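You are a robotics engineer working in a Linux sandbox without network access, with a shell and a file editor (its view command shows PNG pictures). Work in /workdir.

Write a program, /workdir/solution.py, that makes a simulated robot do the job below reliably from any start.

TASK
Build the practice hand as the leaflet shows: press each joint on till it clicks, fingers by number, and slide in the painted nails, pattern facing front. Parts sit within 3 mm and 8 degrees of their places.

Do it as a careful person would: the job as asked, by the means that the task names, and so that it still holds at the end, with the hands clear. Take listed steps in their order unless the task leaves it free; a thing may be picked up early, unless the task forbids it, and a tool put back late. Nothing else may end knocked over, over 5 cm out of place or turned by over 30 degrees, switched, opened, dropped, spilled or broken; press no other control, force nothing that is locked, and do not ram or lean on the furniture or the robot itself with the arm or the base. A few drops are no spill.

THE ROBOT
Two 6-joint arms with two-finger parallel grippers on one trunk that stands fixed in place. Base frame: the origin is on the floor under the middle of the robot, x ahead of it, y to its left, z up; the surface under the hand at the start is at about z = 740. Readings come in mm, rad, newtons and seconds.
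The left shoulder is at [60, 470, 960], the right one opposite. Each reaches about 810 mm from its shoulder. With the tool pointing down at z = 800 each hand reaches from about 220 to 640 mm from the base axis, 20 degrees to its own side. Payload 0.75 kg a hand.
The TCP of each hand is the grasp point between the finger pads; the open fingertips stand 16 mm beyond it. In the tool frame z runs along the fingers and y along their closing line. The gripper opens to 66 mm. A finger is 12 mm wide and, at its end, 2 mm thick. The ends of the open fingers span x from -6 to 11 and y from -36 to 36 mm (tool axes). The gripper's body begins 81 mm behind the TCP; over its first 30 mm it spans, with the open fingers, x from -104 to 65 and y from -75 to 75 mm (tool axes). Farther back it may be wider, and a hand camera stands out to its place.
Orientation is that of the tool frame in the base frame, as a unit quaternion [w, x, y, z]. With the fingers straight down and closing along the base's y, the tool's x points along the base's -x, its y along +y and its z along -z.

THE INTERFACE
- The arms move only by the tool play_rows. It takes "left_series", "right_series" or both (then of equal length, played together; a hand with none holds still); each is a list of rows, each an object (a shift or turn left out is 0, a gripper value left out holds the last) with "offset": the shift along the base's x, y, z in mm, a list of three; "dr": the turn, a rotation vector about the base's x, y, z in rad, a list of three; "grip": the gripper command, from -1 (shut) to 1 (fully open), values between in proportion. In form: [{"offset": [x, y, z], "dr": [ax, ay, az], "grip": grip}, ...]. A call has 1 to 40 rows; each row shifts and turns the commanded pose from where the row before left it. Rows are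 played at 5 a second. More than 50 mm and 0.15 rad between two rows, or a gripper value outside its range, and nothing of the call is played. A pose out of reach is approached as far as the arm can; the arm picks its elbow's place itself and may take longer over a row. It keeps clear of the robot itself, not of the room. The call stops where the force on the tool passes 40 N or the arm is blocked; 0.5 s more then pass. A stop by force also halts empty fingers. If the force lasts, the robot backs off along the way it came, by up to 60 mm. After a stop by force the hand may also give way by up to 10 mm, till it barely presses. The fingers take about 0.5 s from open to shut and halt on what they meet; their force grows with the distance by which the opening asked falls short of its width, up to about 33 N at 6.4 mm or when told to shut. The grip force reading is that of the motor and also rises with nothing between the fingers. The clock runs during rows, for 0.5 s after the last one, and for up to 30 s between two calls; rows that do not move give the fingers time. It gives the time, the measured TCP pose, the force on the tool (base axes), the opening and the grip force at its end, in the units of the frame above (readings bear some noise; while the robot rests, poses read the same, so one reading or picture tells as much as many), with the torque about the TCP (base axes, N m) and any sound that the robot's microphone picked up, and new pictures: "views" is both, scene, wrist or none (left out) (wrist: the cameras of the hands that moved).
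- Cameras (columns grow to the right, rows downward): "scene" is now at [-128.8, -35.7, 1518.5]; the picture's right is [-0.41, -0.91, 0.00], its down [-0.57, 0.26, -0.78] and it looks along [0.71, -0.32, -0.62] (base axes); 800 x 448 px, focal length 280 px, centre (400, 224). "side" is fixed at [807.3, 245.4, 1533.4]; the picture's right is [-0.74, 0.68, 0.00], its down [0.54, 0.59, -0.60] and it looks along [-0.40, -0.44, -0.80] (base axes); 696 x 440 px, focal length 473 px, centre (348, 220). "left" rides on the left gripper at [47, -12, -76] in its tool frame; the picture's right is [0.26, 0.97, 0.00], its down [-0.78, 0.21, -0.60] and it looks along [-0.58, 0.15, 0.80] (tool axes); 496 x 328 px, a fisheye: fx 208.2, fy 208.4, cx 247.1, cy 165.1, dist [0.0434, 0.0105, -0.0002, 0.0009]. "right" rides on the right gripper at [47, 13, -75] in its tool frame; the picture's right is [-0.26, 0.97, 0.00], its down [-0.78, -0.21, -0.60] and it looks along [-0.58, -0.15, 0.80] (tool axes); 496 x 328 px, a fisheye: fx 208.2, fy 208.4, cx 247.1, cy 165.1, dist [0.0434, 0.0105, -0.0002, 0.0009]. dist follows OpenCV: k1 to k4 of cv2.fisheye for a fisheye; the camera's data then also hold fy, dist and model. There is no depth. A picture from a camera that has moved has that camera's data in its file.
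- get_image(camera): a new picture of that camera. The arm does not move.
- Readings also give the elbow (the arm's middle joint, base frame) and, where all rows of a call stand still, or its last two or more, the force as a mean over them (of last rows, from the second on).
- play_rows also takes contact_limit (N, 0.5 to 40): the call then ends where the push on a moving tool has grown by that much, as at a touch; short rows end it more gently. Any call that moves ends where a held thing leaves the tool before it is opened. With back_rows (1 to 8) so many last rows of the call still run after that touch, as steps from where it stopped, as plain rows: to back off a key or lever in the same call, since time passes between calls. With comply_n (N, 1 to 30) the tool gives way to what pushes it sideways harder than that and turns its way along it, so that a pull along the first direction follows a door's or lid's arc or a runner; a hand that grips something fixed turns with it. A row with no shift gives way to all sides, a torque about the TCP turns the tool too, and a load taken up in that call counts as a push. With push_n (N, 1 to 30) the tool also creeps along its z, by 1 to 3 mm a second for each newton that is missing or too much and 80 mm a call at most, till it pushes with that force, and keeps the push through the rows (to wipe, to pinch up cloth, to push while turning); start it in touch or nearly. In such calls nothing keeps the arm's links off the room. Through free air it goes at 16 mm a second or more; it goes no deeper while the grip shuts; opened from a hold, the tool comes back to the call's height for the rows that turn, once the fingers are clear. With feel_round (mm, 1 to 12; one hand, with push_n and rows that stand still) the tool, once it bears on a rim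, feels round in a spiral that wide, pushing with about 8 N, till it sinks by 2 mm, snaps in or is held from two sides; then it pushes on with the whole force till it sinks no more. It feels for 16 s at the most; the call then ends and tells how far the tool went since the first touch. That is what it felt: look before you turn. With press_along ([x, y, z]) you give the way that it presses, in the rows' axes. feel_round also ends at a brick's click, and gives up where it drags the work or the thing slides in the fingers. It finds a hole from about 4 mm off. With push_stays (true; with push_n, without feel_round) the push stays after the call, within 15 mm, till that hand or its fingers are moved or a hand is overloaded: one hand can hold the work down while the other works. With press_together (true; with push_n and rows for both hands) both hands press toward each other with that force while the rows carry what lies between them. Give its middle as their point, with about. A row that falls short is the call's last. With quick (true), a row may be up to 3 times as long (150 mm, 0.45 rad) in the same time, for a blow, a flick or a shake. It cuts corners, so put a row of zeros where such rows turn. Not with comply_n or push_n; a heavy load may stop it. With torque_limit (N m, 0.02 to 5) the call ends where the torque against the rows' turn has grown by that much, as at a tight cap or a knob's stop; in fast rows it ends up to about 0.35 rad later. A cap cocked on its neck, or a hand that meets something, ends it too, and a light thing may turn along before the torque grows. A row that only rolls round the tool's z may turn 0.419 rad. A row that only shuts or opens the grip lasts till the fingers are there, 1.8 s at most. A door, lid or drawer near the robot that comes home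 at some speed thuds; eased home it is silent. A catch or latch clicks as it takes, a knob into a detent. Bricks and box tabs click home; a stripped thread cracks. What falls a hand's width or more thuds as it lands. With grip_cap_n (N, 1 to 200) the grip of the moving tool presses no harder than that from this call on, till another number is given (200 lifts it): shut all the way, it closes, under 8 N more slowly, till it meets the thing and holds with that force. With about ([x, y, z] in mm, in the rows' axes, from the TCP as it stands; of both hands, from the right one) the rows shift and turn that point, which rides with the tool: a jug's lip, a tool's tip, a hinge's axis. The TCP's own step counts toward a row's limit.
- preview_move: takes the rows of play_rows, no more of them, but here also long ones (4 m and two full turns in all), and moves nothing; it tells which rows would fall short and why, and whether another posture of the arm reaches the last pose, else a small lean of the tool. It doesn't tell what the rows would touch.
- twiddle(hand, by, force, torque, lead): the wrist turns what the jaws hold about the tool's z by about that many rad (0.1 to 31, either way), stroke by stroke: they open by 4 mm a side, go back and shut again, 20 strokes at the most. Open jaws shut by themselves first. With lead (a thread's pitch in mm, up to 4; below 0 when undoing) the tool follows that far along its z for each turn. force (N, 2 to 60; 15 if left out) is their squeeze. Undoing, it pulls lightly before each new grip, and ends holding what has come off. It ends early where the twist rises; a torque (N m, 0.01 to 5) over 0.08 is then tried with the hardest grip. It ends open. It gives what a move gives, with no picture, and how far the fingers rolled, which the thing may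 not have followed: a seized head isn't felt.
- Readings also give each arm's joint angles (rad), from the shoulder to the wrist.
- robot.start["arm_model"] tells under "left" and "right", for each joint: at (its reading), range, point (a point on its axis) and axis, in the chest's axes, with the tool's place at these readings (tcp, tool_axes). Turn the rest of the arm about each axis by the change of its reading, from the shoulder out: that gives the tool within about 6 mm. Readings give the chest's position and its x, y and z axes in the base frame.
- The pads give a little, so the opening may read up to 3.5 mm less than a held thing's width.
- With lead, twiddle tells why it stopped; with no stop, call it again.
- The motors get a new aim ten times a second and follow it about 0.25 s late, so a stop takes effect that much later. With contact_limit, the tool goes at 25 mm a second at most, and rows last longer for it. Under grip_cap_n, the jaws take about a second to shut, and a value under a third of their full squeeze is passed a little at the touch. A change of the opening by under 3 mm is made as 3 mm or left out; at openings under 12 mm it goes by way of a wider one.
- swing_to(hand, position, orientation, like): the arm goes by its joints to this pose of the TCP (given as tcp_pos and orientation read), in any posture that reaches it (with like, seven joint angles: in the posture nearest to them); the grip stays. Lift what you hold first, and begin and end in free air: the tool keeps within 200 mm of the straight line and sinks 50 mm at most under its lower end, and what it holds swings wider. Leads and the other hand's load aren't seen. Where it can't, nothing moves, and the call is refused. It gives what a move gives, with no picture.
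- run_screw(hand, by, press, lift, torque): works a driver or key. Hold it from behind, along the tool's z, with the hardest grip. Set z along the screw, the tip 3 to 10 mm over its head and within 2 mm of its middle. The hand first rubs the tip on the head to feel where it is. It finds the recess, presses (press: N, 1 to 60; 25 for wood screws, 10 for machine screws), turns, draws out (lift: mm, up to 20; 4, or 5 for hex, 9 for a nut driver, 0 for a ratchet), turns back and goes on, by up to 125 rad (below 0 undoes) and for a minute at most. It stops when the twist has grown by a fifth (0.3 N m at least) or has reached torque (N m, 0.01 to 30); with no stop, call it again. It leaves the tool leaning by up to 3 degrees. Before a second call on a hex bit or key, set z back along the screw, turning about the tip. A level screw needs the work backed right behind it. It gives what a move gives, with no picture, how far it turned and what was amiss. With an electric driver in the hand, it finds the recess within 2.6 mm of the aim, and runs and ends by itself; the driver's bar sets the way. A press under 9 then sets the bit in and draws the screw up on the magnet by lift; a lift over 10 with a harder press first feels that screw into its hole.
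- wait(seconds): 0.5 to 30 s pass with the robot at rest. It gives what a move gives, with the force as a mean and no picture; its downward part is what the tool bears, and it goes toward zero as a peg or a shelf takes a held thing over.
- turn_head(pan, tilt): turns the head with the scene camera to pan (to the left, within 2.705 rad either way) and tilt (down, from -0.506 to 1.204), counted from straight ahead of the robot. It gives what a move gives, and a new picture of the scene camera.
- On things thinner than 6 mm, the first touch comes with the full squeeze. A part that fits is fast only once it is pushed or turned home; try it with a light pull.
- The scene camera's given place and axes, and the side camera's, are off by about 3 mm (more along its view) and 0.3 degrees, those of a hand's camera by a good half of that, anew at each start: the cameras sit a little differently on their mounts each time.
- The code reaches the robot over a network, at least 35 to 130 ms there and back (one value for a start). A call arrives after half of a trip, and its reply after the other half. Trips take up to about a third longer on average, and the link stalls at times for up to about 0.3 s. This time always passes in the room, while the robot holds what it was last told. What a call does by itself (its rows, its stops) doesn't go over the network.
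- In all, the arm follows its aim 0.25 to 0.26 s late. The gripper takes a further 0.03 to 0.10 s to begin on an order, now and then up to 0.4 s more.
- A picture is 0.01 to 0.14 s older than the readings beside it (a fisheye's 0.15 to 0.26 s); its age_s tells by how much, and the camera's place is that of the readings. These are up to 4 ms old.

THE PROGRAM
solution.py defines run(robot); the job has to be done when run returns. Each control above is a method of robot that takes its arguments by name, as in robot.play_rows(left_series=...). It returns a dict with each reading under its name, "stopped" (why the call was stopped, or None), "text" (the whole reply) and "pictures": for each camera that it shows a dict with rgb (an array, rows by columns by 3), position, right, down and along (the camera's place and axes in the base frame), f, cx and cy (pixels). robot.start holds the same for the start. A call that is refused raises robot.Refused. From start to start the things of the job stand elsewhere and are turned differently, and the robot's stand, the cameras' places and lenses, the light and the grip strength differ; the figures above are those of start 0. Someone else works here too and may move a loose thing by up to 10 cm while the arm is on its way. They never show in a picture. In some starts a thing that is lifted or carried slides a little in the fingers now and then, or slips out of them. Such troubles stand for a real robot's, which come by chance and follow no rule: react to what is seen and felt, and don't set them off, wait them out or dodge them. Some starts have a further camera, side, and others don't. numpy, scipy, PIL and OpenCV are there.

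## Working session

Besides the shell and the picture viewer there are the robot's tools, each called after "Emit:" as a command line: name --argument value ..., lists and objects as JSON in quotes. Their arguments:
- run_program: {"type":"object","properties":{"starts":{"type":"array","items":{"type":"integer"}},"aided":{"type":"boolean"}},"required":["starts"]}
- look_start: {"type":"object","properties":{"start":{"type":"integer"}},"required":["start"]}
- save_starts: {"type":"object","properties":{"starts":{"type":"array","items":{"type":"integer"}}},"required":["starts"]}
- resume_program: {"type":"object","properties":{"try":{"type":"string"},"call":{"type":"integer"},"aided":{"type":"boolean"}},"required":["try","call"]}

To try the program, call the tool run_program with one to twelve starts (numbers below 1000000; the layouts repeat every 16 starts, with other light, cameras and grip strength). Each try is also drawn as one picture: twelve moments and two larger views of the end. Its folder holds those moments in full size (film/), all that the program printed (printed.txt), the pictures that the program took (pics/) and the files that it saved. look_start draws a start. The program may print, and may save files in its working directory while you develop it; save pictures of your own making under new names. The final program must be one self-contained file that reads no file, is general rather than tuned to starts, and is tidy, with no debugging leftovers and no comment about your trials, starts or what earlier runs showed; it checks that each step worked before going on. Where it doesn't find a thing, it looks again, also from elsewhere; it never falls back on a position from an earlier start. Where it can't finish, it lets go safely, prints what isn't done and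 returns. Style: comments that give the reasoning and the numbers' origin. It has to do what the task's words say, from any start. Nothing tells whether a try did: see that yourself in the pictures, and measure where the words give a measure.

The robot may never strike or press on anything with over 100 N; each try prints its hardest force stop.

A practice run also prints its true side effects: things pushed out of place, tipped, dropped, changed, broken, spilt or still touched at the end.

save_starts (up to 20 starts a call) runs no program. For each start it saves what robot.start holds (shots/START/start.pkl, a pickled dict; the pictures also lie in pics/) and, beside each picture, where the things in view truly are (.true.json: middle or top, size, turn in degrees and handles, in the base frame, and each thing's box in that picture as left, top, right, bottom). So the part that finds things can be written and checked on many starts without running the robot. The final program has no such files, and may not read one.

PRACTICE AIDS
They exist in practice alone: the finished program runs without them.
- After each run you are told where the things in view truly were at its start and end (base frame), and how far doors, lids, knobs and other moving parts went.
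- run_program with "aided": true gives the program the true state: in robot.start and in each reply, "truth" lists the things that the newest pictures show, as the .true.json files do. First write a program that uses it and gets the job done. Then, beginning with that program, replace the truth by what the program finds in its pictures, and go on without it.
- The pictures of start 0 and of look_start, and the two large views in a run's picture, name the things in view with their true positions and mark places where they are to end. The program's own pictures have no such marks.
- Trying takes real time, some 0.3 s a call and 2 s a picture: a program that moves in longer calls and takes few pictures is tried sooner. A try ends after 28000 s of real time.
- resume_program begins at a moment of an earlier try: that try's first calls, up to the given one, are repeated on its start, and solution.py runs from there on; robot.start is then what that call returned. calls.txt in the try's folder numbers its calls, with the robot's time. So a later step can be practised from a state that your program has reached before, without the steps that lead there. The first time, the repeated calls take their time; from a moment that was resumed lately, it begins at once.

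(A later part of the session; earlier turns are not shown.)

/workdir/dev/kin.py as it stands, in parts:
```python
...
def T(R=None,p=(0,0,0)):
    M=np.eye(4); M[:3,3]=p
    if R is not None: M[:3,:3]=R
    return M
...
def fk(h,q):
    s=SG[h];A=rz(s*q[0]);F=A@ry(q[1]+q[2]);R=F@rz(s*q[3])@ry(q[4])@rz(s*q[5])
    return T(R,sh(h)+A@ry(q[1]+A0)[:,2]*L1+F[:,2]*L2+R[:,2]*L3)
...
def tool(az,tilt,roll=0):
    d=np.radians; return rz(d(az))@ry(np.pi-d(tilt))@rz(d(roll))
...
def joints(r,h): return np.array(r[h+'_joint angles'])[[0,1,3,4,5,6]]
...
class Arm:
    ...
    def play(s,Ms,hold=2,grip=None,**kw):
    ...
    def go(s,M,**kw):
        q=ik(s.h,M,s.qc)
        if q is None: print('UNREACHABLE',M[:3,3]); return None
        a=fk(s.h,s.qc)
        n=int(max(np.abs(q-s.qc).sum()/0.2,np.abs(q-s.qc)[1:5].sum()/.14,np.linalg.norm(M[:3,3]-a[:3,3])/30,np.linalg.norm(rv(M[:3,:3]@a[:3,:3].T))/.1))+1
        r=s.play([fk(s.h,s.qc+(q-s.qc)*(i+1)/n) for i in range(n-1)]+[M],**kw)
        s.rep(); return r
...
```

```bash
cd /workdir; rm -f dev/ov.pkl dev/ov1.0.pkl dev/ov2.2.pkl; df -h . | tail -1; cat tools/summ.py tools/mont.py tools/rot.py; python tools/summ.py | head -150; ls runs runs/*
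```

```text
/dev/vda        252G  2.0G   80G   3% /
import json,glob,pickle,sys
for s in range(16):
    d=pickle.load(open(f'shots/{s}/start.pkl','rb'))
    th={}
    for f in glob.glob(f'shots/{s}/pics/*.true.json'):
        for t in json.load(open(f))['things']:
            th[(t['name'],tuple(t['centre']))]=t
    print('==',s,list(d['pictures']),d['left_tcp_pos'],d['right_tcp_pos'],d['head pan, tilt'],d['pictures']['scene']['position'], d['chest position'])
    for k in sorted(th):
        t=th[k]; print('   ',t['name'],t['centre'],t['size'],t['yaw'],t['tilt'],t['foot_top_z'],{a:b for a,b in t.items() if a not in('name','centre','size','yaw','tilt','foot_top_z','box')})
import sys,cv2,numpy as np
def mont(files,out,cols=2,scale=1.0,crop=None,label=True):
    ims=[]
    for f in files:
        im=cv2.imread(f) if isinstance(f,str) else f
        if crop: im=im[crop[1]:crop[3],crop[0]:crop[2]]
        im=cv2.resize(im,None,fx=scale,fy=scale,interpolation=cv2.INTER_CUBIC)
        if label and isinstance(f,str): cv2.putText(im,f[-28:],(2,12),0,0.4,(0,255,255),1)
        ims.append(im)
    h=max(i.shape[0] for i in ims);w=max(i.shape[1] for i in ims)
    rows=(len(ims)+cols-1)//cols
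    M=np.zeros((rows*h,cols*w,3),np.uint8)
    for k,i in enumerate(ims): M[k//cols*h:k//cols*h+i.shape[0],k%cols*w:k%cols*w+i.shape[1]]=i
    cv2.imwrite(out,M)
if __name__=='__main__':
    import argparse
    p=argparse.ArgumentParser();p.add_argument('out');p.add_argument('files',nargs='+');p.add_argument('-c',type=int,default=2);p.add_argument('-s',type=float,default=1);p.add_argument('--crop',type=int,nargs=4)
    a=p.parse_args();mont(a.files,a.out,a.c,a.s,a.crop)
import sys,cv2
sys.path.insert(0,'/workdir/tools')
from mont import mont
import argparse
p=argparse.ArgumentParser();p.add_argument('out');p.add_argument('files',nargs='+');p.add_argument('-c',type=int,default=2);p.add_argument('-s',type=float,default=1);p.add_argument('--crop',type=int,nargs=4);p.add_argument('-g',type=float,default=1)
a=p.parse_args()
ims=[]
for f in a.files:
    im=cv2.imread(f)
    if a.crop: im=im[a.crop[1]:a.crop[3],a.crop[0]:a.crop[2]]
    im=cv2.resize(im[::-1,::-1],None,fx=a.s,fy=a.s,interpolation=cv2.INTER_CUBIC)
    if a.g!=1: im=(255*(im/255.)**a.g).astype('uint8')
    cv2.putText(im,f.split('/')[-1][:-4],(2,12),0,0.45,(0,255,255),1); ims.append(im)
mont(ims,a.out,a.c)
== 0 ['scene', 'right', 'left', 'side'] [351.5, 21.1, 960.0] [329.6, -257.9, 1082.0] [-0.428, 0.672] [-128.8  -35.7 1518.5] [0.1, 0.1, 959.8]
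    painted nail [605.0, -328.0, 769.0] [12.0, 2.0, 38.0] -90.0 0 [750.0, 788.0] {}
    painted nail [605.0, -288.0, 769.0] [12.0, 2.0, 38.0] -90.0 0 [750.0, 788.0] {}
    painted nail [605.0, -248.0, 769.0] [12.0, 2.0, 38.0] -90.0 0 [750.0, 788.0] {}
    practice finger [475.0, -368.0, 779.0] [18.0, 17.0, 62.0] -90.0 0 [748.0, 810.0] {}
    practice finger [475.0, -288.0, 770.0] [18.0, 17.0, 44.0] -90.0 0 [748.0, 792.0] {}
    practice finger [475.0, -248.0, 776.0] [18.0, 17.0, 57.0] -90.0 0 [748.0, 805.0] {}
    practice finger [475.0, -208.0, 774.0] [18.0, 17.0, 53.0] -90.0 0 [748.0, 801.0] {}
    practice fingertip [525.0, -239.0, 757.0] [19.0, 17.0, 36.0] -41.0 91 [748.0, 766.0] {}
    practice fingertip [525.0, -183.0, 757.0] [19.0, 17.0, 36.0] 160.0 91 [748.0, 766.0] {}
    practice fingertip [538.0, -288.0, 766.0] [19.0, 17.0, 36.0] -90.0 0 [748.0, 784.0] {}
    practice fingertip [548.0, -343.0, 757.0] [19.0, 17.0, 36.0] -176.0 90 [748.0, 766.0] {}
    practice fingertip [663.0, -341.0, 750.0] [19.0, 17.0, 36.0] 109.0 116 [735.0, 766.0] {}
    practice palm [588.0, 88.0, 795.0] [135.0, 37.0, 94.0] -90.0 0 [748.0, 842.0] {}
    practice stand [543.0, -98.0, 778.0] [116.0, 116.0, 60.0] -90.0 0 [748.0, 808.0] {}
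    practice thumb [471.0, -427.0, 748.0] [18.0, 17.0, 37.0] 135.0 91 [739.0, 757.0] {}
    wrist cuff [501.0, 26.0, 759.0] [57.0, 42.0, 22.0] 29.0 0 [748.0, 770.0] {}
== 1 ['scene', 'right', 'left', 'side'] [274.1, 92.3, 1071.8] [372.9, -188.0, 1012.8] [-0.192, 1.044] [-141.4  -12.8 1489.8] [0.0, 0.1, 959.9]
    painted nail [605.0, -318.0, 769.0] [12.0, 2.0, 38.0] -90.0 0 [750.0, 788.0] {}
    painted nail [605.0, -278.0, 769.0] [12.0, 2.0, 38.0] -90.0 0 [750.0, 788.0] {}
    painted nail [605.0, -238.0, 769.0] [12.0, 2.0, 38.0] -90.0 0 [750.0, 788.0] {}
    painted nail [605.0, -198.0, 769.0] [12.0, 2.0, 38.0] -90.0 0 [750.0, 788.0] {}
    painted nail [605.0, -158.0, 769.0] [12.0, 2.0, 38.0] -90.0 0 [750.0, 788.0] {}
    practice finger [475.0, -318.0, 779.0] [18.0, 17.0, 62.0] -90.0 0 [748.0, 810.0] {}
    practice finger [475.0, -238.0, 770.0] [18.0, 17.0, 44.0] -90.0 0 [748.0, 792.0] {}
    practice finger [475.0, -198.0, 776.0] [18.0, 17.0, 57.0] -90.0 0 [748.0, 805.0] {}
    practice finger [475.0, -158.0, 774.0] [18.0, 17.0, 53.0] -90.0 0 [748.0, 801.0] {}
    practice fingertip [488.0, -408.0, 749.0] [19.0, 17.0, 36.0] 53.0 91 [740.0, 758.0] {}
    practice fingertip [518.0, -160.0, 757.0] [19.0, 17.0, 36.0] -141.0 91 [748.0, 766.0] {}
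    practice fingertip [563.0, -163.0, 757.0] [19.0, 17.0, 36.0] -52.0 91 [748.0, 766.0] {}
    practice fingertip [566.0, -203.0, 757.0] [19.0, 17.0, 36.0] 164.0 91 [748.0, 766.0] {}
    practice palm [588.0, 138.0, 795.0] [135.0, 37.0, 94.0] -90.0 0 [748.0, 842.0] {}
    practice thumb [401.0, -277.0, 748.0] [18.0, 17.0, 37.0] 45.0 91 [739.0, 757.0] {}
    wrist cuff [487.0, 82.0, 759.0] [57.0, 42.0, 22.0] 69.0 0 [748.0, 770.0] {}
== 2 ['scene', 'right', 'left', 'side'] [348.0, 57.2, 1005.8] [345.2, -236.2, 1085.5] [-0.054, 0.723] [-123.    -4.7 1514.3] [-0.1, -0.2, 959.9]
    painted nail [605.0, -158.0, 769.0] [12.0, 2.0, 38.0] -90.0 0 [750.0, 788.0] {}
    practice finger [475.0, -318.0, 779.0] [18.0, 17.0, 62.0] -90.0 0 [748.0, 810.0] {}
    practice finger [475.0, -238.0, 770.0] [18.0, 17.0, 44.0] -90.0 0 [748.0, 792.0] {}
    practice finger [475.0, -198.0, 776.0] [18.0, 17.0, 57.0] -90.0 0 [748.0, 805.0] {}
    practice finger [475.0, -158.0, 774.0] [18.0, 17.0, 53.0] -90.0 0 [748.0, 801.0] {}
    practice fingertip [494.0, -278.0, 757.0] [19.0, 17.0, 36.0] -83.0 90 [748.0, 766.0] {}
    practice fingertip [550.0, -209.0, 757.0] [19.0, 17.0, 36.0] -94.0 90 [748.0, 765.0] {}
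    practice fingertip [557.0, -147.0, 757.0] [19.0, 17.0, 36.0] -33.0 91 [748.0, 766.0] {}
    practice fingertip [590.0, 37.0, 757.0] [19.0, 17.0, 36.0] 157.0 91 [748.0, 766.0] {}
    practice fingertip [696.0, -211.0, 749.0] [19.0, 17.0, 36.0] 82.0 91 [740.0, 758.0] {}
    practice palm [588.0, 138.0, 795.0] [135.0, 37.0, 94.0] -90.0 0 [748.0, 842.0] {}
    practice stand [543.0, -48.0, 778.0] [116.0, 116.0, 60.0] -90.0 0 [748.0, 808.0] {}
    practice thumb [412.0, -299.0, 748.0] [18.0, 17.0, 37.0] 60.0 91 [739.0, 757.0] {}
    practice work board [543.0, -48.0, 753.0] [600.0, 210.0, 26.0] -90.0 0 [740.0, 766.0] {}
    wrist cuff [476.0, 90.0, 759.0] [57.0, 42.0, 22.0] -68.0 0 [748.0, 770.0] {}
== 3 ['scene', 'right', 'left', 'side'] [335.3, 112.5, 1041.7] [422.1, -261.3, 998.2] [-0.192, 0.716] [-124.3  -16.1 1514.7] [0.2, 0.0, 959.8]
    painted nail [605.0, -318.0, 769.0] [12.0, 2.0, 38.0] -90.0 0 [750.0, 788.0] {}
    painted nail [605.0, -278.0, 769.0] [12.0, 2.0, 38.0] -90.0 0 [750.0, 788.0] {}
    painted nail [605.0, -238.0, 769.0] [12.0, 2.0, 38.0] -90.0 0 [750.0, 788.0] {}
    painted nail [605.0, -198.0, 769.0] [12.0, 2.0, 38.0] -90.0 0 [750.0, 788.0] {}
    painted nail [605.0, -158.0, 769.0] [12.0, 2.0, 38.0] -90.0 0 [750.0, 788.0] {}
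    practice finger [475.0, -318.0, 779.0] [18.0, 17.0, 62.0] -90.0 0 [748.0, 810.0] {}
    practice finger [475.0, -238.0, 770.0] [18.0, 17.0, 44.0] -90.0 0 [748.0, 792.0] {}
    practice finger [475.0, -198.0, 776.0] [18.0, 17.0, 57.0] -90.0 0 [748.0, 805.0] {}
    practice finger [475.0, -158.0, 774.0] [18.0, 17.0, 53.0] -90.0 0 [748.0, 801.0] {}
    practice fingertip [498.0, 69.0, 757.0] [19.0, 17.0, 36.0] 136.0 91 [748.0, 766.0] {}
    practice fingertip [521.0, -152.0, 757.0] [19.0, 17.0, 36.0] 119.0 91 [748.0, 766.0] {}
    practice fingertip [573.0, -160.0, 757.0] [19.0, 17.0, 36.0] 34.0 91 [748.0, 766.0] {}
    practice fingertip [681.0, -308.0, 749.0] [19.0, 17.0, 36.0] -135.0 91 [740.0, 758.0] {}
    practice palm [588.0, 138.0, 795.0] [135.0, 37.0, 94.0] -90.0 0 [748.0, 842.0] {}
    practice thumb [470.0, -382.0, 748.0] [18.0, 17.0, 37.0] -41.0 91 [739.0, 757.0] {}
    wrist cuff [488.0, 122.0, 759.0] [57.0, 42.0, 22.0] -90.0 0 [748.0, 770.0] {}
== 4 ['scene', 'right', 'left', 'side'] [348.0, 52.9, 960.8] [367.1, -198.3, 1002.1] [0.124, 1.063] [-142.     8.1 1488.5] [0.0, 0.0, 959.9]
    painted nail [605.0, -318.0, 769.0] [12.0, 2.0, 38.0] -90.0 0 [750.0, 788.0] {}
    painted nail [605.0, -278.0, 769.0] [12.0, 2.0, 38.0] -90.0 0 [750.0, 788.0] {}
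    painted nail [605.0, -238.0, 769.0] [12.0, 2.0, 38.0] -90.0 0 [750.0, 788.0] {}
    painted nail [605.0, -198.0, 769.0] [12.0, 2.0, 38.0] -90.0 0 [750.0, 788.0] {}
    painted nail [605.0, -158.0, 769.0] [12.0, 2.0, 38.0] -90.0 0 [750.0, 788.0] {}
    practice finger [457.0, -321.0, 756.0] [18.0, 17.0, 62.0] -19.0 90 [748.0, 765.0] {}
    practice finger [475.0, -238.0, 770.0] [18.0, 17.0, 44.0] -90.0 0 [748.0, 792.0] {}
    practice finger [475.0, -198.0, 776.0] [18.0, 17.0, 57.0] -90.0 0 [748.0, 805.0] {}
    practice finger [475.0, -158.0, 774.0] [18.0, 17.0, 53.0] -90.0 0 [748.0, 801.0] {}
    practice fingertip [538.0, -238.0, 766.0] [19.0, 17.0, 36.0] -90.0 0 [748.0, 784.0] {}
    practice fingertip [538.0, -158.0, 766.0] [19.0, 17.0, 36.0] -90.0 0 [748.0, 784.0] {}
    practice fingertip [573.0, -209.0, 757.0] [19.0, 17.0, 36.0] -146.0 91 [748.0, 766.0] {}
    practice fingertip [678.0, -248.0, 749.0] [19.0, 17.0, 36.0] 14.0 91 [740.0, 758.0] {}
    practice palm [588.0, 138.0, 795.0] [135.0, 37.0, 94.0] -90.0 0 [748.0, 842.0] {}
    practice thumb [377.0, -273.0, 748.0] [18.0, 17.0, 37.0] -173.0 91 [739.0, 757.0] {}
    wrist cuff [499.0, 63.0, 759.0] [57.0, 42.0, 22.0] 16.0 0 [748.0, 770.0] {}
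== 5 ['scene', 'right', 'left', 'side'] [285.4, 48.1, 1048.8] [358.6, -214.2, 990.7] [-0.391, 1.031] [-144.4  -25.7 1490.5] [0.0, 0.1, 960.0]
    painted nail [605.0, -318.0, 769.0] [12.0, 2.0, 38.0] -90.0 0 [750.0, 788.0] {}
    painted nail [605.0, -278.0, 769.0] [12.0, 2.0, 38.0] -90.0 0 [750.0, 788.0] {}
    painted nail [605.0, -238.0, 769.0] [12.0, 2.0, 38.0] -90.0 0 [750.0, 788.0] {}
    painted nail [605.0, -198.0, 769.0] [12.0, 2.0, 38.0] -90.0 0 [750.0, 788.0] {}
    painted nail [605.0, -158.0, 769.0] [12.0, 2.0, 38.0] -90.0 0 [750.0, 788.0] {}
    practice finger [475.0, -318.0, 779.0] [18.0, 17.0, 62.0] -90.0 0 [748.0, 810.0] {}
    practice finger [475.0, -238.0, 770.0] [18.0, 17.0, 44.0] -90.0 0 [748.0, 792.0] {}
    practice finger [475.0, -198.0, 776.0] [18.0, 17.0, 57.0] -90.0 0 [748.0, 805.0] {}
    practice finger [475.0, -158.0, 774.0] [18.0, 17.0, 53.0] -90.0 0 [748.0, 801.0] {}
    practice fingertip [513.0, -378.0, 749.0] [19.0, 17.0, 36.0] -39.0 91 [740.0, 758.0] {}
    practice fingertip [538.0, -238.0, 766.0] [19.0, 17.0, 36.0] -90.0 0 [748.0, 784.0] {}
    practice fingertip [572.0, -202.0, 757.0] [19.0, 17.0, 36.0] -49.0 91 [748.0, 766.0] {}
    practice fingertip [633.0, -223.0, 757.0] [19.0, 17.0, 36.0] -10.0 91 [748.0, 766.0] {}
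    practice palm [588.0, 138.0, 795.0] [135.0, 37.0, 94.0] -90.0 0 [748.0, 842.0] {}
    practice thumb [409.0, -309.0, 748.0] [18.0, 17.0, 37.0] 82.0 91 [739.0, 757.0] {}
    wrist cuff [477.0, 77.0, 759.0] [57.0, 42.0, 22.0] 119.0 0 [748.0, 770.0] {}
== 6 ['scene', 'right', 'left', 'side'] [279.8, 72.9, 1050.4] [364.4, -202.9, 1000.9] [-0.414, 0.969] [-141.5  -28.7 1495. ] [0.1, -0.2, 959.9]
    painted nail [605.0, -318.0, 769.0] [12.0, 2.0, 38.0] -90.0 0 [750.0, 788.0] {}
    painted nail [605.0, -278.0, 769.0] [12.0, 2.0, 38.0] -90.0 0 [750.0, 788.0] {}
    painted nail [605.0, -238.0, 769.0] [12.0, 2.0, 38.0] -90.0 0 [750.0, 788.0] {}
    painted nail [605.0, -198.0, 769.0] [12.0, 2.0, 38.0] -90.0 0 [750.0, 788.0] {}
    painted nail [605.0, -158.0, 769.0] [12.0, 2.0, 38.0] -90.0 0 [750.0, 788.0] {}
    practice finger [475.0, -318.0, 779.0] [18.0, 17.0, 62.0] -90.0 0 [748.0, 810.0] {}
    practice finger [475.0, -238.0, 770.0] [18.0, 17.0, 44.0] -90.0 0 [748.0, 792.0] {}
    practice finger [475.0, -198.0, 776.0] [18.0, 17.0, 57.0] -90.0 0 [748.0, 805.0] {}
    practice finger [475.0, -158.0, 774.0] [18.0, 17.0, 53.0] -90.0 0 [748.0, 801.0] {}
    practice fingertip [459.0, -47.0, 757.0] [19.0, 17.0, 36.0] 97.0 91 [748.0, 766.0] {}
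    practice fingertip [518.0, -130.0, 757.0] [19.0, 17.0, 36.0] 180.0 91 [748.0, 766.0] {}
    practice fingertip [629.0, -181.0, 757.0] [19.0, 17.0, 36.0] -15.0 91 [748.0, 766.0] {}
    practice fingertip [636.0, -271.0, 757.0] [19.0, 17.0, 36.0] -141.0 91 [748.0, 766.0] {}
    practice palm [588.0, 138.0, 795.0] [135.0, 37.0, 94.0] -90.0 0 [748.0, 842.0] {}
    practice thumb [398.0, -291.0, 748.0] [18.0, 17.0, 37.0] -13.0 91 [739.0, 757.0] {}
    wrist cuff [476.0, 83.0, 759.0] [57.0, 42.0, 22.0] 138.0 0 [748.0, 770.0] {}
== 7 ['scene', 'right', 'left', 'side'] [400.0, 118.0, 961.4] [350.1, -228.7, 1052.5] [-0.133, 0.756] [-125.1  -10.9 1511.5] [0.1, 0.0, 960.1]
    painted nail [605.0, -318.0, 769.0] [12.0, 2.0, 38.0] -90.0 0 [750.0, 788.0] {}
    painted nail [605.0, -278.0, 769.0] [12.0, 2.0, 38.0] -90.0 0 [750.0, 788.0] {}
    painted nail [605.0, -198.0, 769.0] [12.0, 2.0, 38.0] -90.0 0 [750.0, 788.0] {}
    painted nail [605.0, -158.0, 769.0] [12.0, 2.0, 38.0] -90.0 0 [750.0, 788.0] {}
    practice finger [475.0, -318.0, 779.0] [18.0, 17.0, 62.0] -90.0 0 [748.0, 810.0] {}
    practice finger [475.0, -238.0, 770.0] [18.0, 17.0, 44.0] -90.0 0 [748.0, 792.0] {}
    practice finger [475.0, -198.0, 776.0] [18.0, 17.0, 57.0] -90.0 0 [748.0, 805.0] {}
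    practice finger [475.0, -158.0, 774.0] [18.0, 17.0, 53.0] -90.0 0 [748.0, 801.0] {}
    practice fingertip [458.0, -105.0, 757.0] [19.0, 17.0, 36.0] -143.0 91 [748.0, 766.0] {}
    practice fingertip [518.0, -237.0, 757.0] [19.0, 17.0, 36.0] 42.0 91 [748.0, 766.0] {}
    practice fingertip [575.0, -327.0, 757.0] [19.0, 17.0, 36.0] -40.0 91 [748.0, 766.0] {}
    practice fingertip [638.0, -193.0, 757.0] [19.0, 17.0, 36.0] 164.0 91 [748.0, 766.0] {}
    practice fingertip [712.0, -326.0, 749.0] [19.0, 17.0, 36.0] -70.0 91 [740.0, 758.0] {}
    practice palm [588.0, 138.0, 795.0] [135.0, 37.0, 94.0] -90.0 0 [748.0, 842.0] {}
    practice thumb [424.0, -317.0, 751.0] [18.0, 17.0, 37.0] -132.0 107 [734.0, 767.0] {}
    wrist cuff [462.0, 126.0, 759.0] [57.0, 42.0, 22.0] 112.0 0 [748.0, 770.0] {}
== 8 ['scene', 'right', 'left', 'side'] [268.1, 109.6, 1069.7] [359.0, -212.7, 1044.1] [0.152, 0.784] [-126.5   12.2 1509.2] [-0.3, 0.1, 960.1]
    painted nail [605.0, -318.0, 769.0] [12.0, 2.0, 38.0] -90.0 0 [750.0, 788.0] {}
    painted nail [605.0, -278.0, 769.0] [12.0, 2.0, 38.0] -90.0 0 [750.0, 788.0] {}
    painted nail [605.0, -238.0, 769.0] [12.0, 2.0, 38.0] -90.0 0 [750.0, 788.0] {}
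    painted nail [605.0, -198.0, 769.0] [12.0, 2.0, 38.0] -90.0 0 [750.0, 788.0] {}
    painted nail [605.0, -158.0, 769.0] [12.0, 2.0, 38.0] -90.0 0 [750.0, 788.0] {}
    practice finger [475.0, -318.0, 779.0] [18.0, 17.0, 62.0] -90.0 0 [748.0, 810.0] {}
    practice finger [475.0, -238.0, 770.0] [18.0, 17.0, 44.0] -90.0 0 [748.0, 792.0] {}
    practice finger [475.0, -198.0, 776.0] [18.0, 17.0, 57.0] -90.0 0 [748.0, 805.0] {}
    practice finger [475.0, -158.0, 774.0] [18.0, 17.0, 53.0] -90.0 0 [748.0, 801.0] {}
    practice fingertip [518.0, 50.0, 757.0] [19.0, 17.0, 36.0] 162.0 91 [748.0, 766.0] {}
    practice fingertip [560.0, -162.0, 757.0] [19.0, 17.0, 36.0] 41.0 91 [748.0, 766.0] {}
    practice fingertip [581.0, -202.0, 757.0] [19.0, 17.0, 36.0] 1.0 91 [748.0, 766.0] {}
    practice fingertip [688.0, -198.0, 749.0] [19.0, 17.0, 36.0] -179.0 91 [740.0, 758.0] {}
    practice palm [588.0, 138.0, 795.0] [135.0, 37.0, 94.0] -90.0 0 [748.0, 842.0] {}
runs:
002_start1
003_start4
004_start4
005_start4
005_start9
006_start4
007_start4

runs/002_start1:
pics

runs/003_start4:
calls.txt
film
film.png
log.pkl
pics
printed.txt
solution.py

runs/004_start4:
calls.txt
film
film.png
log.pkl
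pics
printed.txt
solution.py

runs/005_start4:
calls.txt
film
film.png
log.pkl
pics
printed.txt
solution.py

runs/005_start9:
calls.txt
film
film.png
log.pkl
pics
printed.txt
solution.py

runs/006_start4:
calls.txt
film
film.png
pics
printed.txt
solution.py

runs/007_start4:
calls.txt
film
film.png
log.pkl
pics
printed.txt
solution.pyTraceback (most recent call last):
  File "/workdir/tools/summ.py", line 10, in <module>
    t=th[k]; print('   ',t['name'],t['centre'],t['size'],t['yaw'],t['tilt'],t['foot_top_z'],{a:b for a,b in t.items() if a not in('name','centre','size','yaw','tilt','foot_top_z','box')})
             ~~~~~^^^^^^^^^^^^^^^^^^^^^^^^^^^^^^^^^^^^^^^^^^^^^^^^^^^^^^^^^^^^^^^^^^^^^^^^^^^^^^^^^^^^^^^^^^^^^^^^^^^^^^^^^^^^^^^^^^^^^^^^^^^^^^^^^^^^^^^^^^^^^^^^^^^^^^^^^^^^^^^^^^^^^^^^^
BrokenPipeError: [Errno 32] Broken pipe
```

View /workdir/start0/pics/000_scene.png

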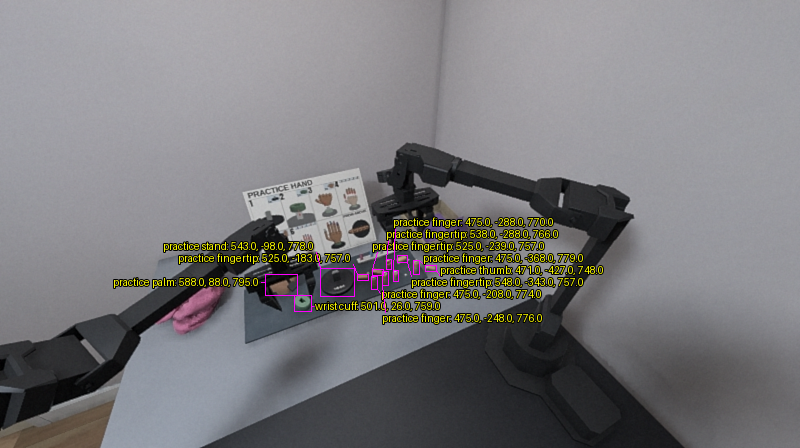

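```bash
cd /workdir; ls -la v | head -50; ls runs/005_start9/pics | grep png | tr '\n' ' '; cat runs/005_start9/solution.py
```

```text
total 10584
drwxr-xr-x 2 agent agent    4096 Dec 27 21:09 .
drwxr-xr-x 9 agent agent    4096 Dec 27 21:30 ..
-rw-r--r-- 1 agent agent 2413384 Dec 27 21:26 a.png
-rw-r--r-- 1 agent agent 3028406 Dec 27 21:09 b.png
-rw-r--r-- 1 agent agent 2579649 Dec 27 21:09 c.png
-rw-r--r-- 1 agent agent 2799244 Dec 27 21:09 d.png
000_left.png 000_right.png 000_scene.png 000_side.png 002_right.png 004_right.png 005_right.png 006_right.png 008_right.png 010_right.png 012_right.png 013_right.png 015_right.png 016_right.png 018_right.png 019_right.png 021_right.png 022_right.png 023_right.png 025_right.png 026_right.png 029_right.png 032_right.png 034_right.png 035_right.png 037_right.png 038_right.png 039_right.png 041_right.png 042_right.png 044_right.png 045_right.png 047_right.png 048_right.png 052_right.png 053_right.png 056_right.png 058_right.png 060_right.png 062_right.png 063_right.png 064_right.png 067_right.png 069_right.png 071_right.png 072_right.png 073_right.png 076_right.png 077_right.png 080_right.png 083_right.png 084_right.png 085_right.png 086_right.png 088_right.png 090_right.png 093_right.png 095_right.png 099_left.png 102_left.png 104_left.png 105_left.png 106_left.png 107_left.png 109_left.png 110_left.png 111_left.png 112_left.png 113_left.png 114_left.png 116_left.png 117_left.png 118_left.png 119_left.png 120_left.png 121_left.png 122_left.png 124_left.png 125_left.png 126_left.png 127_left.png 128_left.png 131_left.png 132_left.png 133_left.png 135_left.png 137_left.png 138_left.png 140_left.png 141_left.png 144_left.png 145_left.png 147_left.png 149_left.png 151_left.png 152_left.png 154_left.png 156_left.png 158_left.png 159_left.png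 165_left.png 167_left.png 169_left.png 171_left.png 174_left.png 176_left.png 178_left.png 181_right.png 182_right.png 183_right.png 184_right.png 185_right.png 186_right.png import sys; sys.path.insert(0,'/workdir/dev')
from kin import *
from vis import app,inv
import pickle
def grid(x,y,z):
    return np.array([[a,b,c] for a in np.linspace(*x,4) for b in np.linspace(*y,6) for c in np.linspace(*z,2)])
G=np.vstack([grid((-6,11),(-36,36),(0,16)),grid((-25,25),(-60,60),(-60,-30)),grid((-40,40),(-75,75),(-111,-81)),grid((-104,-50),(-25,25),(-140,-81)),grid((30,65),(-30,30),(-111,-65)),grid((-35,35),(-35,35),(-260,-150))])
BOX=[((0,-900,0),(1200,900,768)),((455,-335,0),(620,-140,812)),((530,-65,0),(556,-30,810)),((565,65,0),(610,210,845)),((540,-700,0),(900,-400,830)),((540,280,0),(900,600,830))]
def clear(M,m=22):
    X=app(M,G)
    for a,b in BOX:
        if ((X>np.array(a)-m)&(X<np.array(b)+m)).all(1).any(): return False
    return (X[:,0]<700+(X[:,2]-740)*.5-m).all() and (X[:,1]>-520).all() and not ((X[:,0]<250)&(X[:,2]<900)).any()
def run(robot):
    log=[];R=Arm(robot,'right',log);L=Arm(robot,'left',log)
    rng=np.random.default_rng(int(robot.start['left_tcp_pos'][0]))
    def tour(A,targets,home):
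        h=A.h;Ms=[];cam=np.array([47,13*SG[h],-75])
        for t,n in targets:
            k=0
            for _ in range(20000):
                Rr=tool(rng.uniform(-180,180),rng.uniform(0,70),rng.choice([0,0,0,180,90,-90])+rng.normal()*10)
                d=np.array([rng.uniform(-25,25),rng.uniform(-10,10),rng.uniform(-5,25)])
                d=d+(d-cam)*rng.uniform(0,.6)
                M=T(Rr,np.array(t)-Rr@d);q=iks(h,M,590)
                q=[x for x in q if abs(x[3])<1.7]
                if q and clear(M):
                    Ms.append(q[0]);k+=1
                    if k>=n: break
        def free(a,b): return all(clear(fk(h,a+(b-a)*t),18) for t in np.linspace(0,1,30))
        def mv(q,**kw):
            n=int(np.abs(q-A.qc).sum()/.14)+1;a=A.qc
            n=max(n,int(np.abs(q-a)[:3].sum()*800/45)+1)
            A.play([fk(h,a+(q-a)*(i+1)/n) for i in range(n)],**kw);A.rep()
        while Ms:
            Ms.sort(key=lambda q:np.abs(q-A.qc).sum());q=Ms.pop(0)
            if not free(A.qc,q):
                m=(A.qc+q)/2
                for up in(.15,.3,.45,.6):
                    w=m+[0,-up,0,0,0,0]
                    if free(A.qc,w) and free(w,q): mv(w,hold=0);break
                else: continue
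            mv(q,views='wrist')
        mv(A.qc+[0,-.3,0,0,0,0],hold=0);A.go(home)
    L.go(T(tool(0,0),[330,330,1000]))
    tour(R,[((538,-238,770),12),((538,-158,770),8),((475,-198,785),12),((605,-238,775),8),((543,-48,790),10),((400,-250,750),6)],T(tool(0,0),[330,-330,1000]))
    tour(L,[((588,138,830),12),((588,190,805),6),((588,120,780),8),((495,90,760),10),((543,-48,790),6)],T(tool(0,0),[330,330,1000]))
    # one hand seen by the other
    L.go(T(tool(-60,60),[420,110,930]))
    for az,tilt,roll,g in((0,0,0,1),(45,0,0,1),(90,0,0,-1),(135,0,0,1),(-45,0,0,-1),(40,45,0,1),(40,45,180,1)):
        R.go(T(tool(az,tilt,roll),[460,-60,890]),grip=g)
        r=robot.get_image(camera='left'); r=dict(R.r,pictures=r['pictures']);log.append(dict(h='left',qc=L.qc,cmd=L.cmd,r=r))
    R.go(T(tool(20,20),[440,-160,930]))
    for g in(-1,-.7,-.4,0,.5,1):
        R.play([],grip=g,hold=4,views='wrist');R.rep()
    pickle.dump(log,open('log.pkl','wb'))
```

```bash
cd /workdir; P=runs/005_start9/pics; python tools/rot.py v/a.png $P/165_left.png $P/169_left.png $P/176_left.png $P/181_right.png $P/184_right.png $P/186_right.png -c 3 -s 1.2 -g 0.7
```

```text
(no output)
```

View /workdir/v/a.png

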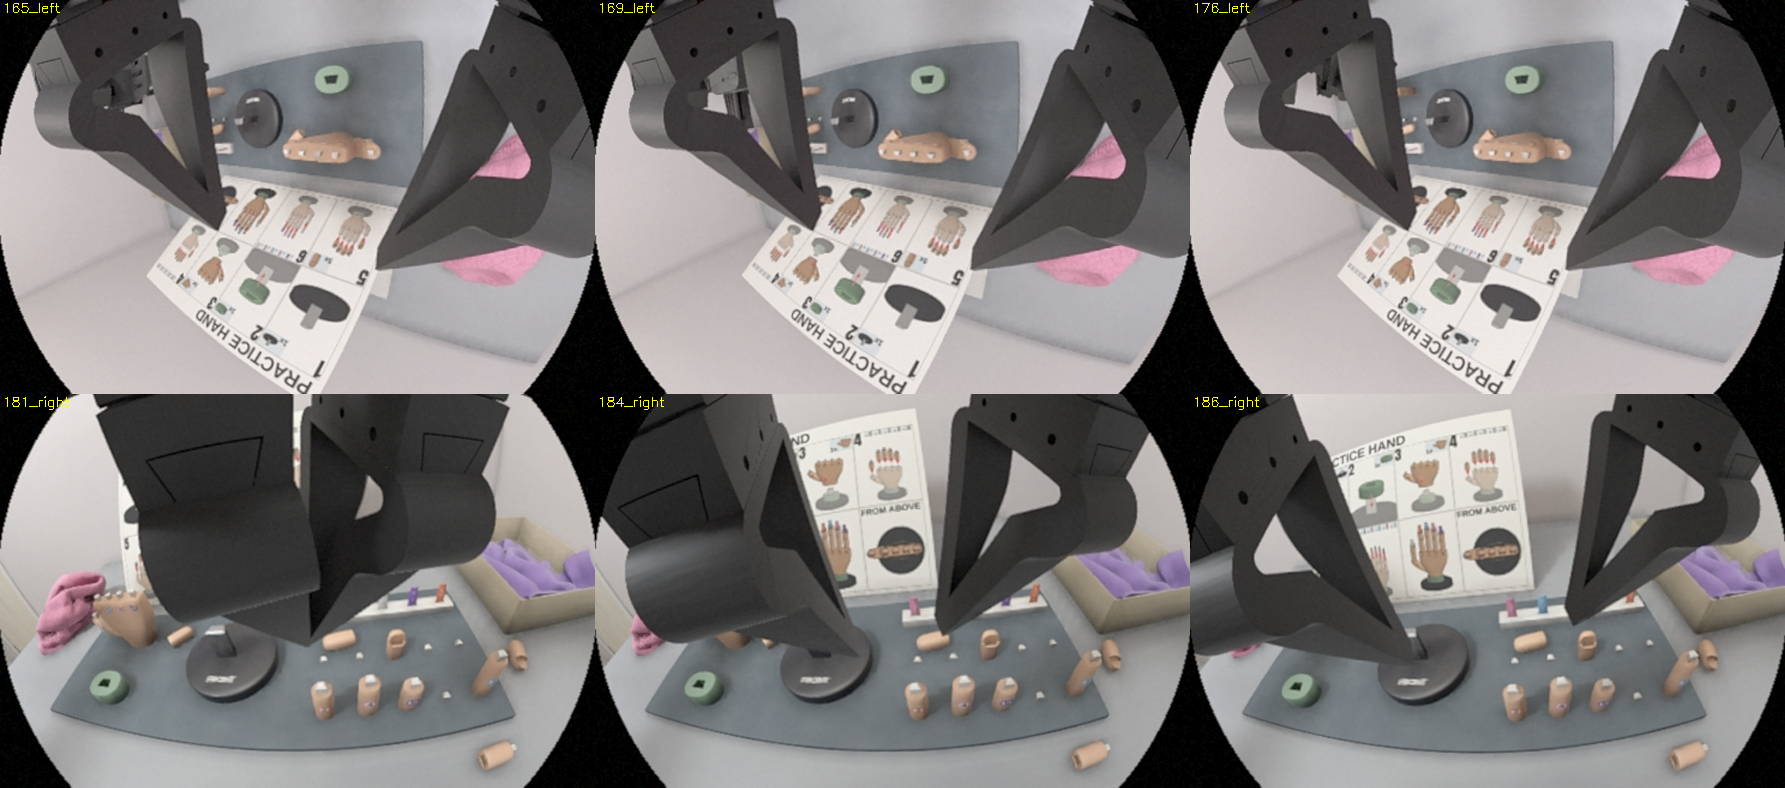

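```bash
cd /workdir/dev; cat > t7.py <<'E'
from kin import *
import pickle
L=pickle.load(open('../runs/007_start4/log.pkl','rb'))
L=[e for e in L if e['h']=='right']
q0=L[0]['qc']
for e in L[:34]:
    r=e['r'];print(e.get('tag'),r['time_s'],np.round(1000*(e['qc']-q0)).astype(int),np.round(1000*(joints(r,'right')-q0)).astype(int),np.array(r['right_tcp_pos'])-L[0]['cmd'][:3,3],r['right_wrist_force'])
print(L[5]['r']['text']); print(L[5]['r']['right_joint angles'],L[5]['r']['right_orientation'])
E
python t7.py
```

```text
None 7.1 [0 0 0 0 0 0] [ -1   1  15  25   1 -16] [-5.1  0.6 -6.6] [-6.8, -5.5, -0.6]
('loop', 0) 7.9 [0 0 0 0 0 0] [ -1   1  15  25  -1 -16] [-5.   0.6 -6.5] [-6.0, -5.3, -0.4]
('loop', 6) 8.6 [6 6 6 6 6 6] [ -1   7  13  25   8 -16] [ -5.8  -0.3 -10.8] [-3.4, -2.6, 0.7]
('loop', 12) 9.3 [12 12 12 12 12 12] [ -1  10  13  36  10 -16] [ -7.6   0.8 -12.7] [0.3, 0.3, 1.4]
('loop', 18) 10.1 [18 18 18 18 18 18] [  4  12  24  41  13 -11] [-12.7   1.8 -18.9] [0.7, -0.3, 1.6]
('loop', 24) 10.8 [24 24 24 24 24 24] [11 19 29 46 19 -4] [-18.    3.9 -25.1] [0.7, 0.3, 1.3]
('loop', 30) 11.6 [30 30 30 30 30 30] [16 22 39 52 22  1] [-23.1   4.7 -31.7] [0.9, 0.2, 1.2]
('loop', 36) 12.3 [36 36 36 36 36 36] [23 33 41 57 34 12] [-29.4   6.  -40.4] [-1.4, -2.2, 1.6]
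('loop', 42) 13.1 [42 42 42 42 42 42] [32 36 50 57 36 21] [-34.5   7.6 -44.8] [-0.4, -0.3, 1.4]
('loop', 42) 13.8 [42 42 42 42 42 42] [32 36 50 57 38 22] [-34.7   7.5 -45.2] [-0.4, -0.2, 2.2]
('loop', 36) 14.6 [36 36 36 36 36 36] [32 36 50 57 36 22] [-34.5   7.7 -45.2] [-2.6, -2.7, 0.6]
('loop', 30) 15.3 [30 30 30 30 30 30] [30 36 46 48 33 22] [-32.6   7.5 -44. ] [-4.2, -4.1, -0.8]
('loop', 24) 16.1 [24 24 24 24 24 24] [23 36 38 48 27 14] [-27.2   6.5 -39.9] [-4.3, -3.0, -1.2]
('loop', 18) 16.8 [18 18 18 18 18 18] [18 36 31 46 20  5] [-21.6   5.1 -36.9] [0.5, 0.3, -0.3]
('loop', 12) 17.6 [12 12 12 12 12 12] [11 36 31 39 12 -2] [-17.4   2.2 -35.8] [-2.3, -0.3, -2.1]
('loop', 6) 18.4 [6 6 6 6 6 6] [ 8 34 15 25 12 -6] [-11.6   1.9 -29.6] [1.9, 2.7, -2.3]
('loop', 0) 19.2 [0 0 0 0 0 0] [ -1  31  12  24   6 -16] [ -6.4  -0.8 -24.8] [-0.7, 1.0, -3.2]
('loop', -6) 19.9 [-6 -6 -6 -6 -6 -6] [ -6  26   3  22  -1 -23] [ -1.1  -1.1 -17.3] [0.9, -0.3, -3.1]
('loop', -12) 20.6 [-12 -12 -12 -12 -12 -12] [-13  15   1  20 -11 -33] [ 4.6 -3.4 -9.4] [1.4, 1.7, -1.4]
('loop', -18) 21.4 [-18 -18 -18 -18 -18 -18] [-19  13  -8  12 -15 -39] [ 9.1 -5.  -4.7] [0.2, 0.5, -2.8]
('loop', -24) 22.2 [-24 -24 -24 -24 -24 -24] [-26  10 -18   5 -20 -40] [15.2 -6.8  3. ] [3.3, 1.2, -2.4]
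('loop', -30) 23.0 [-30 -30 -30 -30 -30 -30] [-31   7 -30  -1 -16 -47] [19.8 -8.7  9.5] [-0.6, -0.1, -2.5]
('loop', -36) 23.7 [-36 -36 -36 -36 -36 -36] [-38  -4 -32  -4 -36 -58] [ 26.1 -10.8  19.2] [3.2, 2.9, -1.0]
('loop', -42) 24.5 [-42 -42 -42 -42 -42 -42] [-41 -11 -37 -15 -41 -65] [ 30.3 -12.7  26.1] [4.5, 4.0, -1.4]
('loop', -42) 25.2 [-42 -42 -42 -42 -42 -42] [-43 -11 -37 -16 -41 -65] [ 30.6 -12.9  26.9] [5.1, 3.8, -0.8]
('loop', -36) 26.0 [-36 -36 -36 -36 -36 -36] [-41 -11 -37 -15 -36 -60] [ 29.8 -13.1  26.4] [6.0, 3.2, 0.6]
('loop', -30) 26.7 [-30 -30 -30 -30 -30 -30] [-41 -11 -29  -8 -32 -58] [ 27.4 -13.5  22.3] [5.1, 2.4, 0.5]
('loop', -24) 27.5 [-24 -24 -24 -24 -24 -24] [-38 -11 -22   1 -27 -51] [ 22.9 -12.1  19.2] [1.8, 0.8, 0.3]
('loop', -18) 28.2 [-18 -18 -18 -18 -18 -18] [-31 -11 -18   3 -16 -44] [ 18.  -10.1  16.7] [3.0, 1.4, 0.8]
('loop', -12) 29.0 [-12 -12 -12 -12 -12 -12] [-24 -11  -9   8 -16 -35] [13.5 -7.3 12.9] [1.1, 0.4, 1.0]
('loop', -6) 29.7 [-6 -6 -6 -6 -6 -6] [-19  -4  -6  12  -2 -27] [ 7.8 -5.8  4.6] [-3.0, -2.6, 0.7]
('loop', 0) 30.5 [0 0 0 0 0 0] [-12  -2   6  18  -6 -20] [ 3.3 -3.7 -0.3] [1.7, 0.7, 1.8]
('loop', 0) 31.2 [0 0 0 0 0 0] [-12  -2   8  18  -8 -20] [ 3.1 -3.7 -0.6] [1.5, 0.5, 2.6]
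('loop', 6) 31.9 [ 6  6 -6 -6  6 -6] [ -6   7   8  20   6 -20] [-1.5 -2.8 -7.7] [-6.2, -6.2, -0.5]
time_s: 10.8
left_tcp_pos: [330.0, 327.8, 1004.2]
left_orientation: [-0.004, 0.001, 1.0, -0.002]
left_wrist_force: [4.0, -1.7, 0.5]
left_wrist_torque: [0.06, 0.02, 0.05]
left_gripper_width: 66.0
left_finger_force: 0.0
left_joint angles: [0.478, -0.155, 0.0, 1.934, 0.009, 1.368, 0.475]
left_elbow: [71.0, 463.9, 1266.2]
right_tcp_pos: [525.0, -44.1, 894.9]
right_orientation: [0.206, -0.33, 0.916, 0.097]
right_wrist_force: [0.7, 0.3, 1.3]
right_wrist_torque: [0.0, -0.13, 0.1]
right_gripper_width: 66.0
right_finger_force: 0.1
right_joint angles: [0.733, 0.756, 0.0, 1.028, 0.031, 0.901, 0.026]
right_elbow: [244.9, -303.2, 1136.9]
right joints allow a turn about the tool's z of: [2.967, -2.967]
chest position: [0.0, 0.0, 959.9]
chest axes: [[1.0, 0.0, 0.0], [0.0, 1.0, 0.0], [0.0, 0.0, 1.0]]
head pan, tilt: [0.124, 1.063]
[0.733, 0.756, 0.0, 1.028, 0.031, 0.901, 0.026] [0.206, -0.33, 0.916, 0.097]
```

```bash
cd /workdir; cat > solution.py <<'E'
import sys; sys.path.insert(0,'/workdir/dev')
from kin import *
import pickle
def run(robot):
    log=[];R=Arm(robot,'right',log)
    R.go(T(tool(40,30),[500,-120,930]));q0=R.qc.copy()
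    for j in(0,1,4):
        e=np.eye(6)[j]
        for rep in range(2):
            R.play([fk('right',q0-e*.04)],hold=0);R.play([fk('right',q0)],hold=0)
            for k in range(0,30):
                R.play([fk('right',q0+e*k*.001)],hold=0);log[-1]['tag']=('j',j,rep,k)
    M0=fk('right',q0)
    for ax,sg in((2,-1),(0,1)):
        e=np.eye(3)[ax]*sg
        R.play([T(None,-e*25)@M0,M0],hold=0)
        for k in range(25):
            R.play([T(None,e*k)@M0],hold=0);log[-1]['tag']=('c',ax,0,k)
    for n in(1,3,10,1,3,10):
        R.play([T(None,(0,0,20))@M0,T(None,(0,0,40))@M0,T(None,(0,0,20))@M0],hold=0)
        R.play([T(None,(0,0,20-20*(i+1)/n))@M0 for i in range(n)],hold=0);log[-1]['tag']=('n',n,0,0)
    pickle.dump(log,open('log.pkl','wb'))
E
```

```text
(no output)
```

Emit:
run_program --starts '[4]' --aided true

```text
start 4: the program ran to its end; ended at 203 s after 257 calls; force stops 0; side effects: none; picture: runs/008_start4/film.png
truly, at the start (base frame, mm): wrist cuff middle [499.0, 63.0, 759.0], turned 16.0 degrees; painted nail middle [605.0, -238.0, 769.0], turned -90.0 degrees; painted nail middle [605.0, -318.0, 769.0], turned -90.0 degrees; painted nail middle [605.0, -198.0, 769.0], turned -90.0 degrees; painted nail middle [605.0, -158.0, 769.0], turned -90.0 degrees; painted nail middle [605.0, -278.0, 769.0], turned -90.0 degrees; practice palm middle [588.0, 138.0, 795.0], turned -90.0 degrees; practice thumb middle [377.0, -273.0, 748.0], turned -173.0 degrees; practice fingertip middle [538.0, -158.0, 766.0], turned -90.0 degrees; practice finger middle [475.0, -158.0, 774.0], turned -90.0 degrees; practice fingertip middle [573.0, -209.0, 757.0], turned -146.0 degrees; practice finger middle [457.0, -321.0, 756.0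], turned -19.0 degrees; practice fingertip middle [538.0, -238.0, 766.0], turned -90.0 degrees; practice finger middle [475.0, -198.0, 776.0], turned -90.0 degrees; practice fingertip middle [678.0, -248.0, 749.0], turned 14.0 degrees; practice finger middle [475.0, -238.0, 770.0], turned -90.0 degrees
truly, at the end (base frame, mm): wrist cuff middle [499.0, 63.0, 759.0], turned 16.0 degrees; painted nail middle [605.0, -238.0, 769.0], turned -90.0 degrees; painted nail middle [605.0, -318.0, 769.0], turned -90.0 degrees; painted nail middle [605.0, -198.0, 769.0], turned -90.0 degrees; painted nail middle [605.0, -158.0, 769.0], turned -90.0 degrees; painted nail middle [605.0, -278.0, 769.0], turned -90.0 degrees; practice palm middle [588.0, 138.0, 795.0], turned -90.0 degrees; practice thumb middle [377.0, -273.0, 748.0], turned -173.0 degrees; practice fingertip middle [538.0, -158.0, 766.0], turned -90.0 degrees; practice finger middle [475.0, -158.0, 774.0], turned -90.0 degrees; practice fingertip middle [573.0, -209.0, 757.0], turned -146.0 degrees; practice finger middle [457.0, -321.0, 756.0], turned -19.0 degrees; practice fingertip middle [538.0, -238.0, 766.0], turned -90.0 degrees; practice finger middle [475.0, -198.0, 776.0], turned -90.0 degrees; practice fingertip middle [678.0, -248.0, 749.0], turned 14.0 degrees; practice finger middle [475.0, -238.0, 770.0], turned -90.0 degrees
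1 right at [ 494.8 -121.2  926.4] err [-5.2 -1.2 -3.6] dq mrad [ -1.  -4.  12.  24.   8. -19.] F [-4.8, -2.9, 0.0] w 66.0
```

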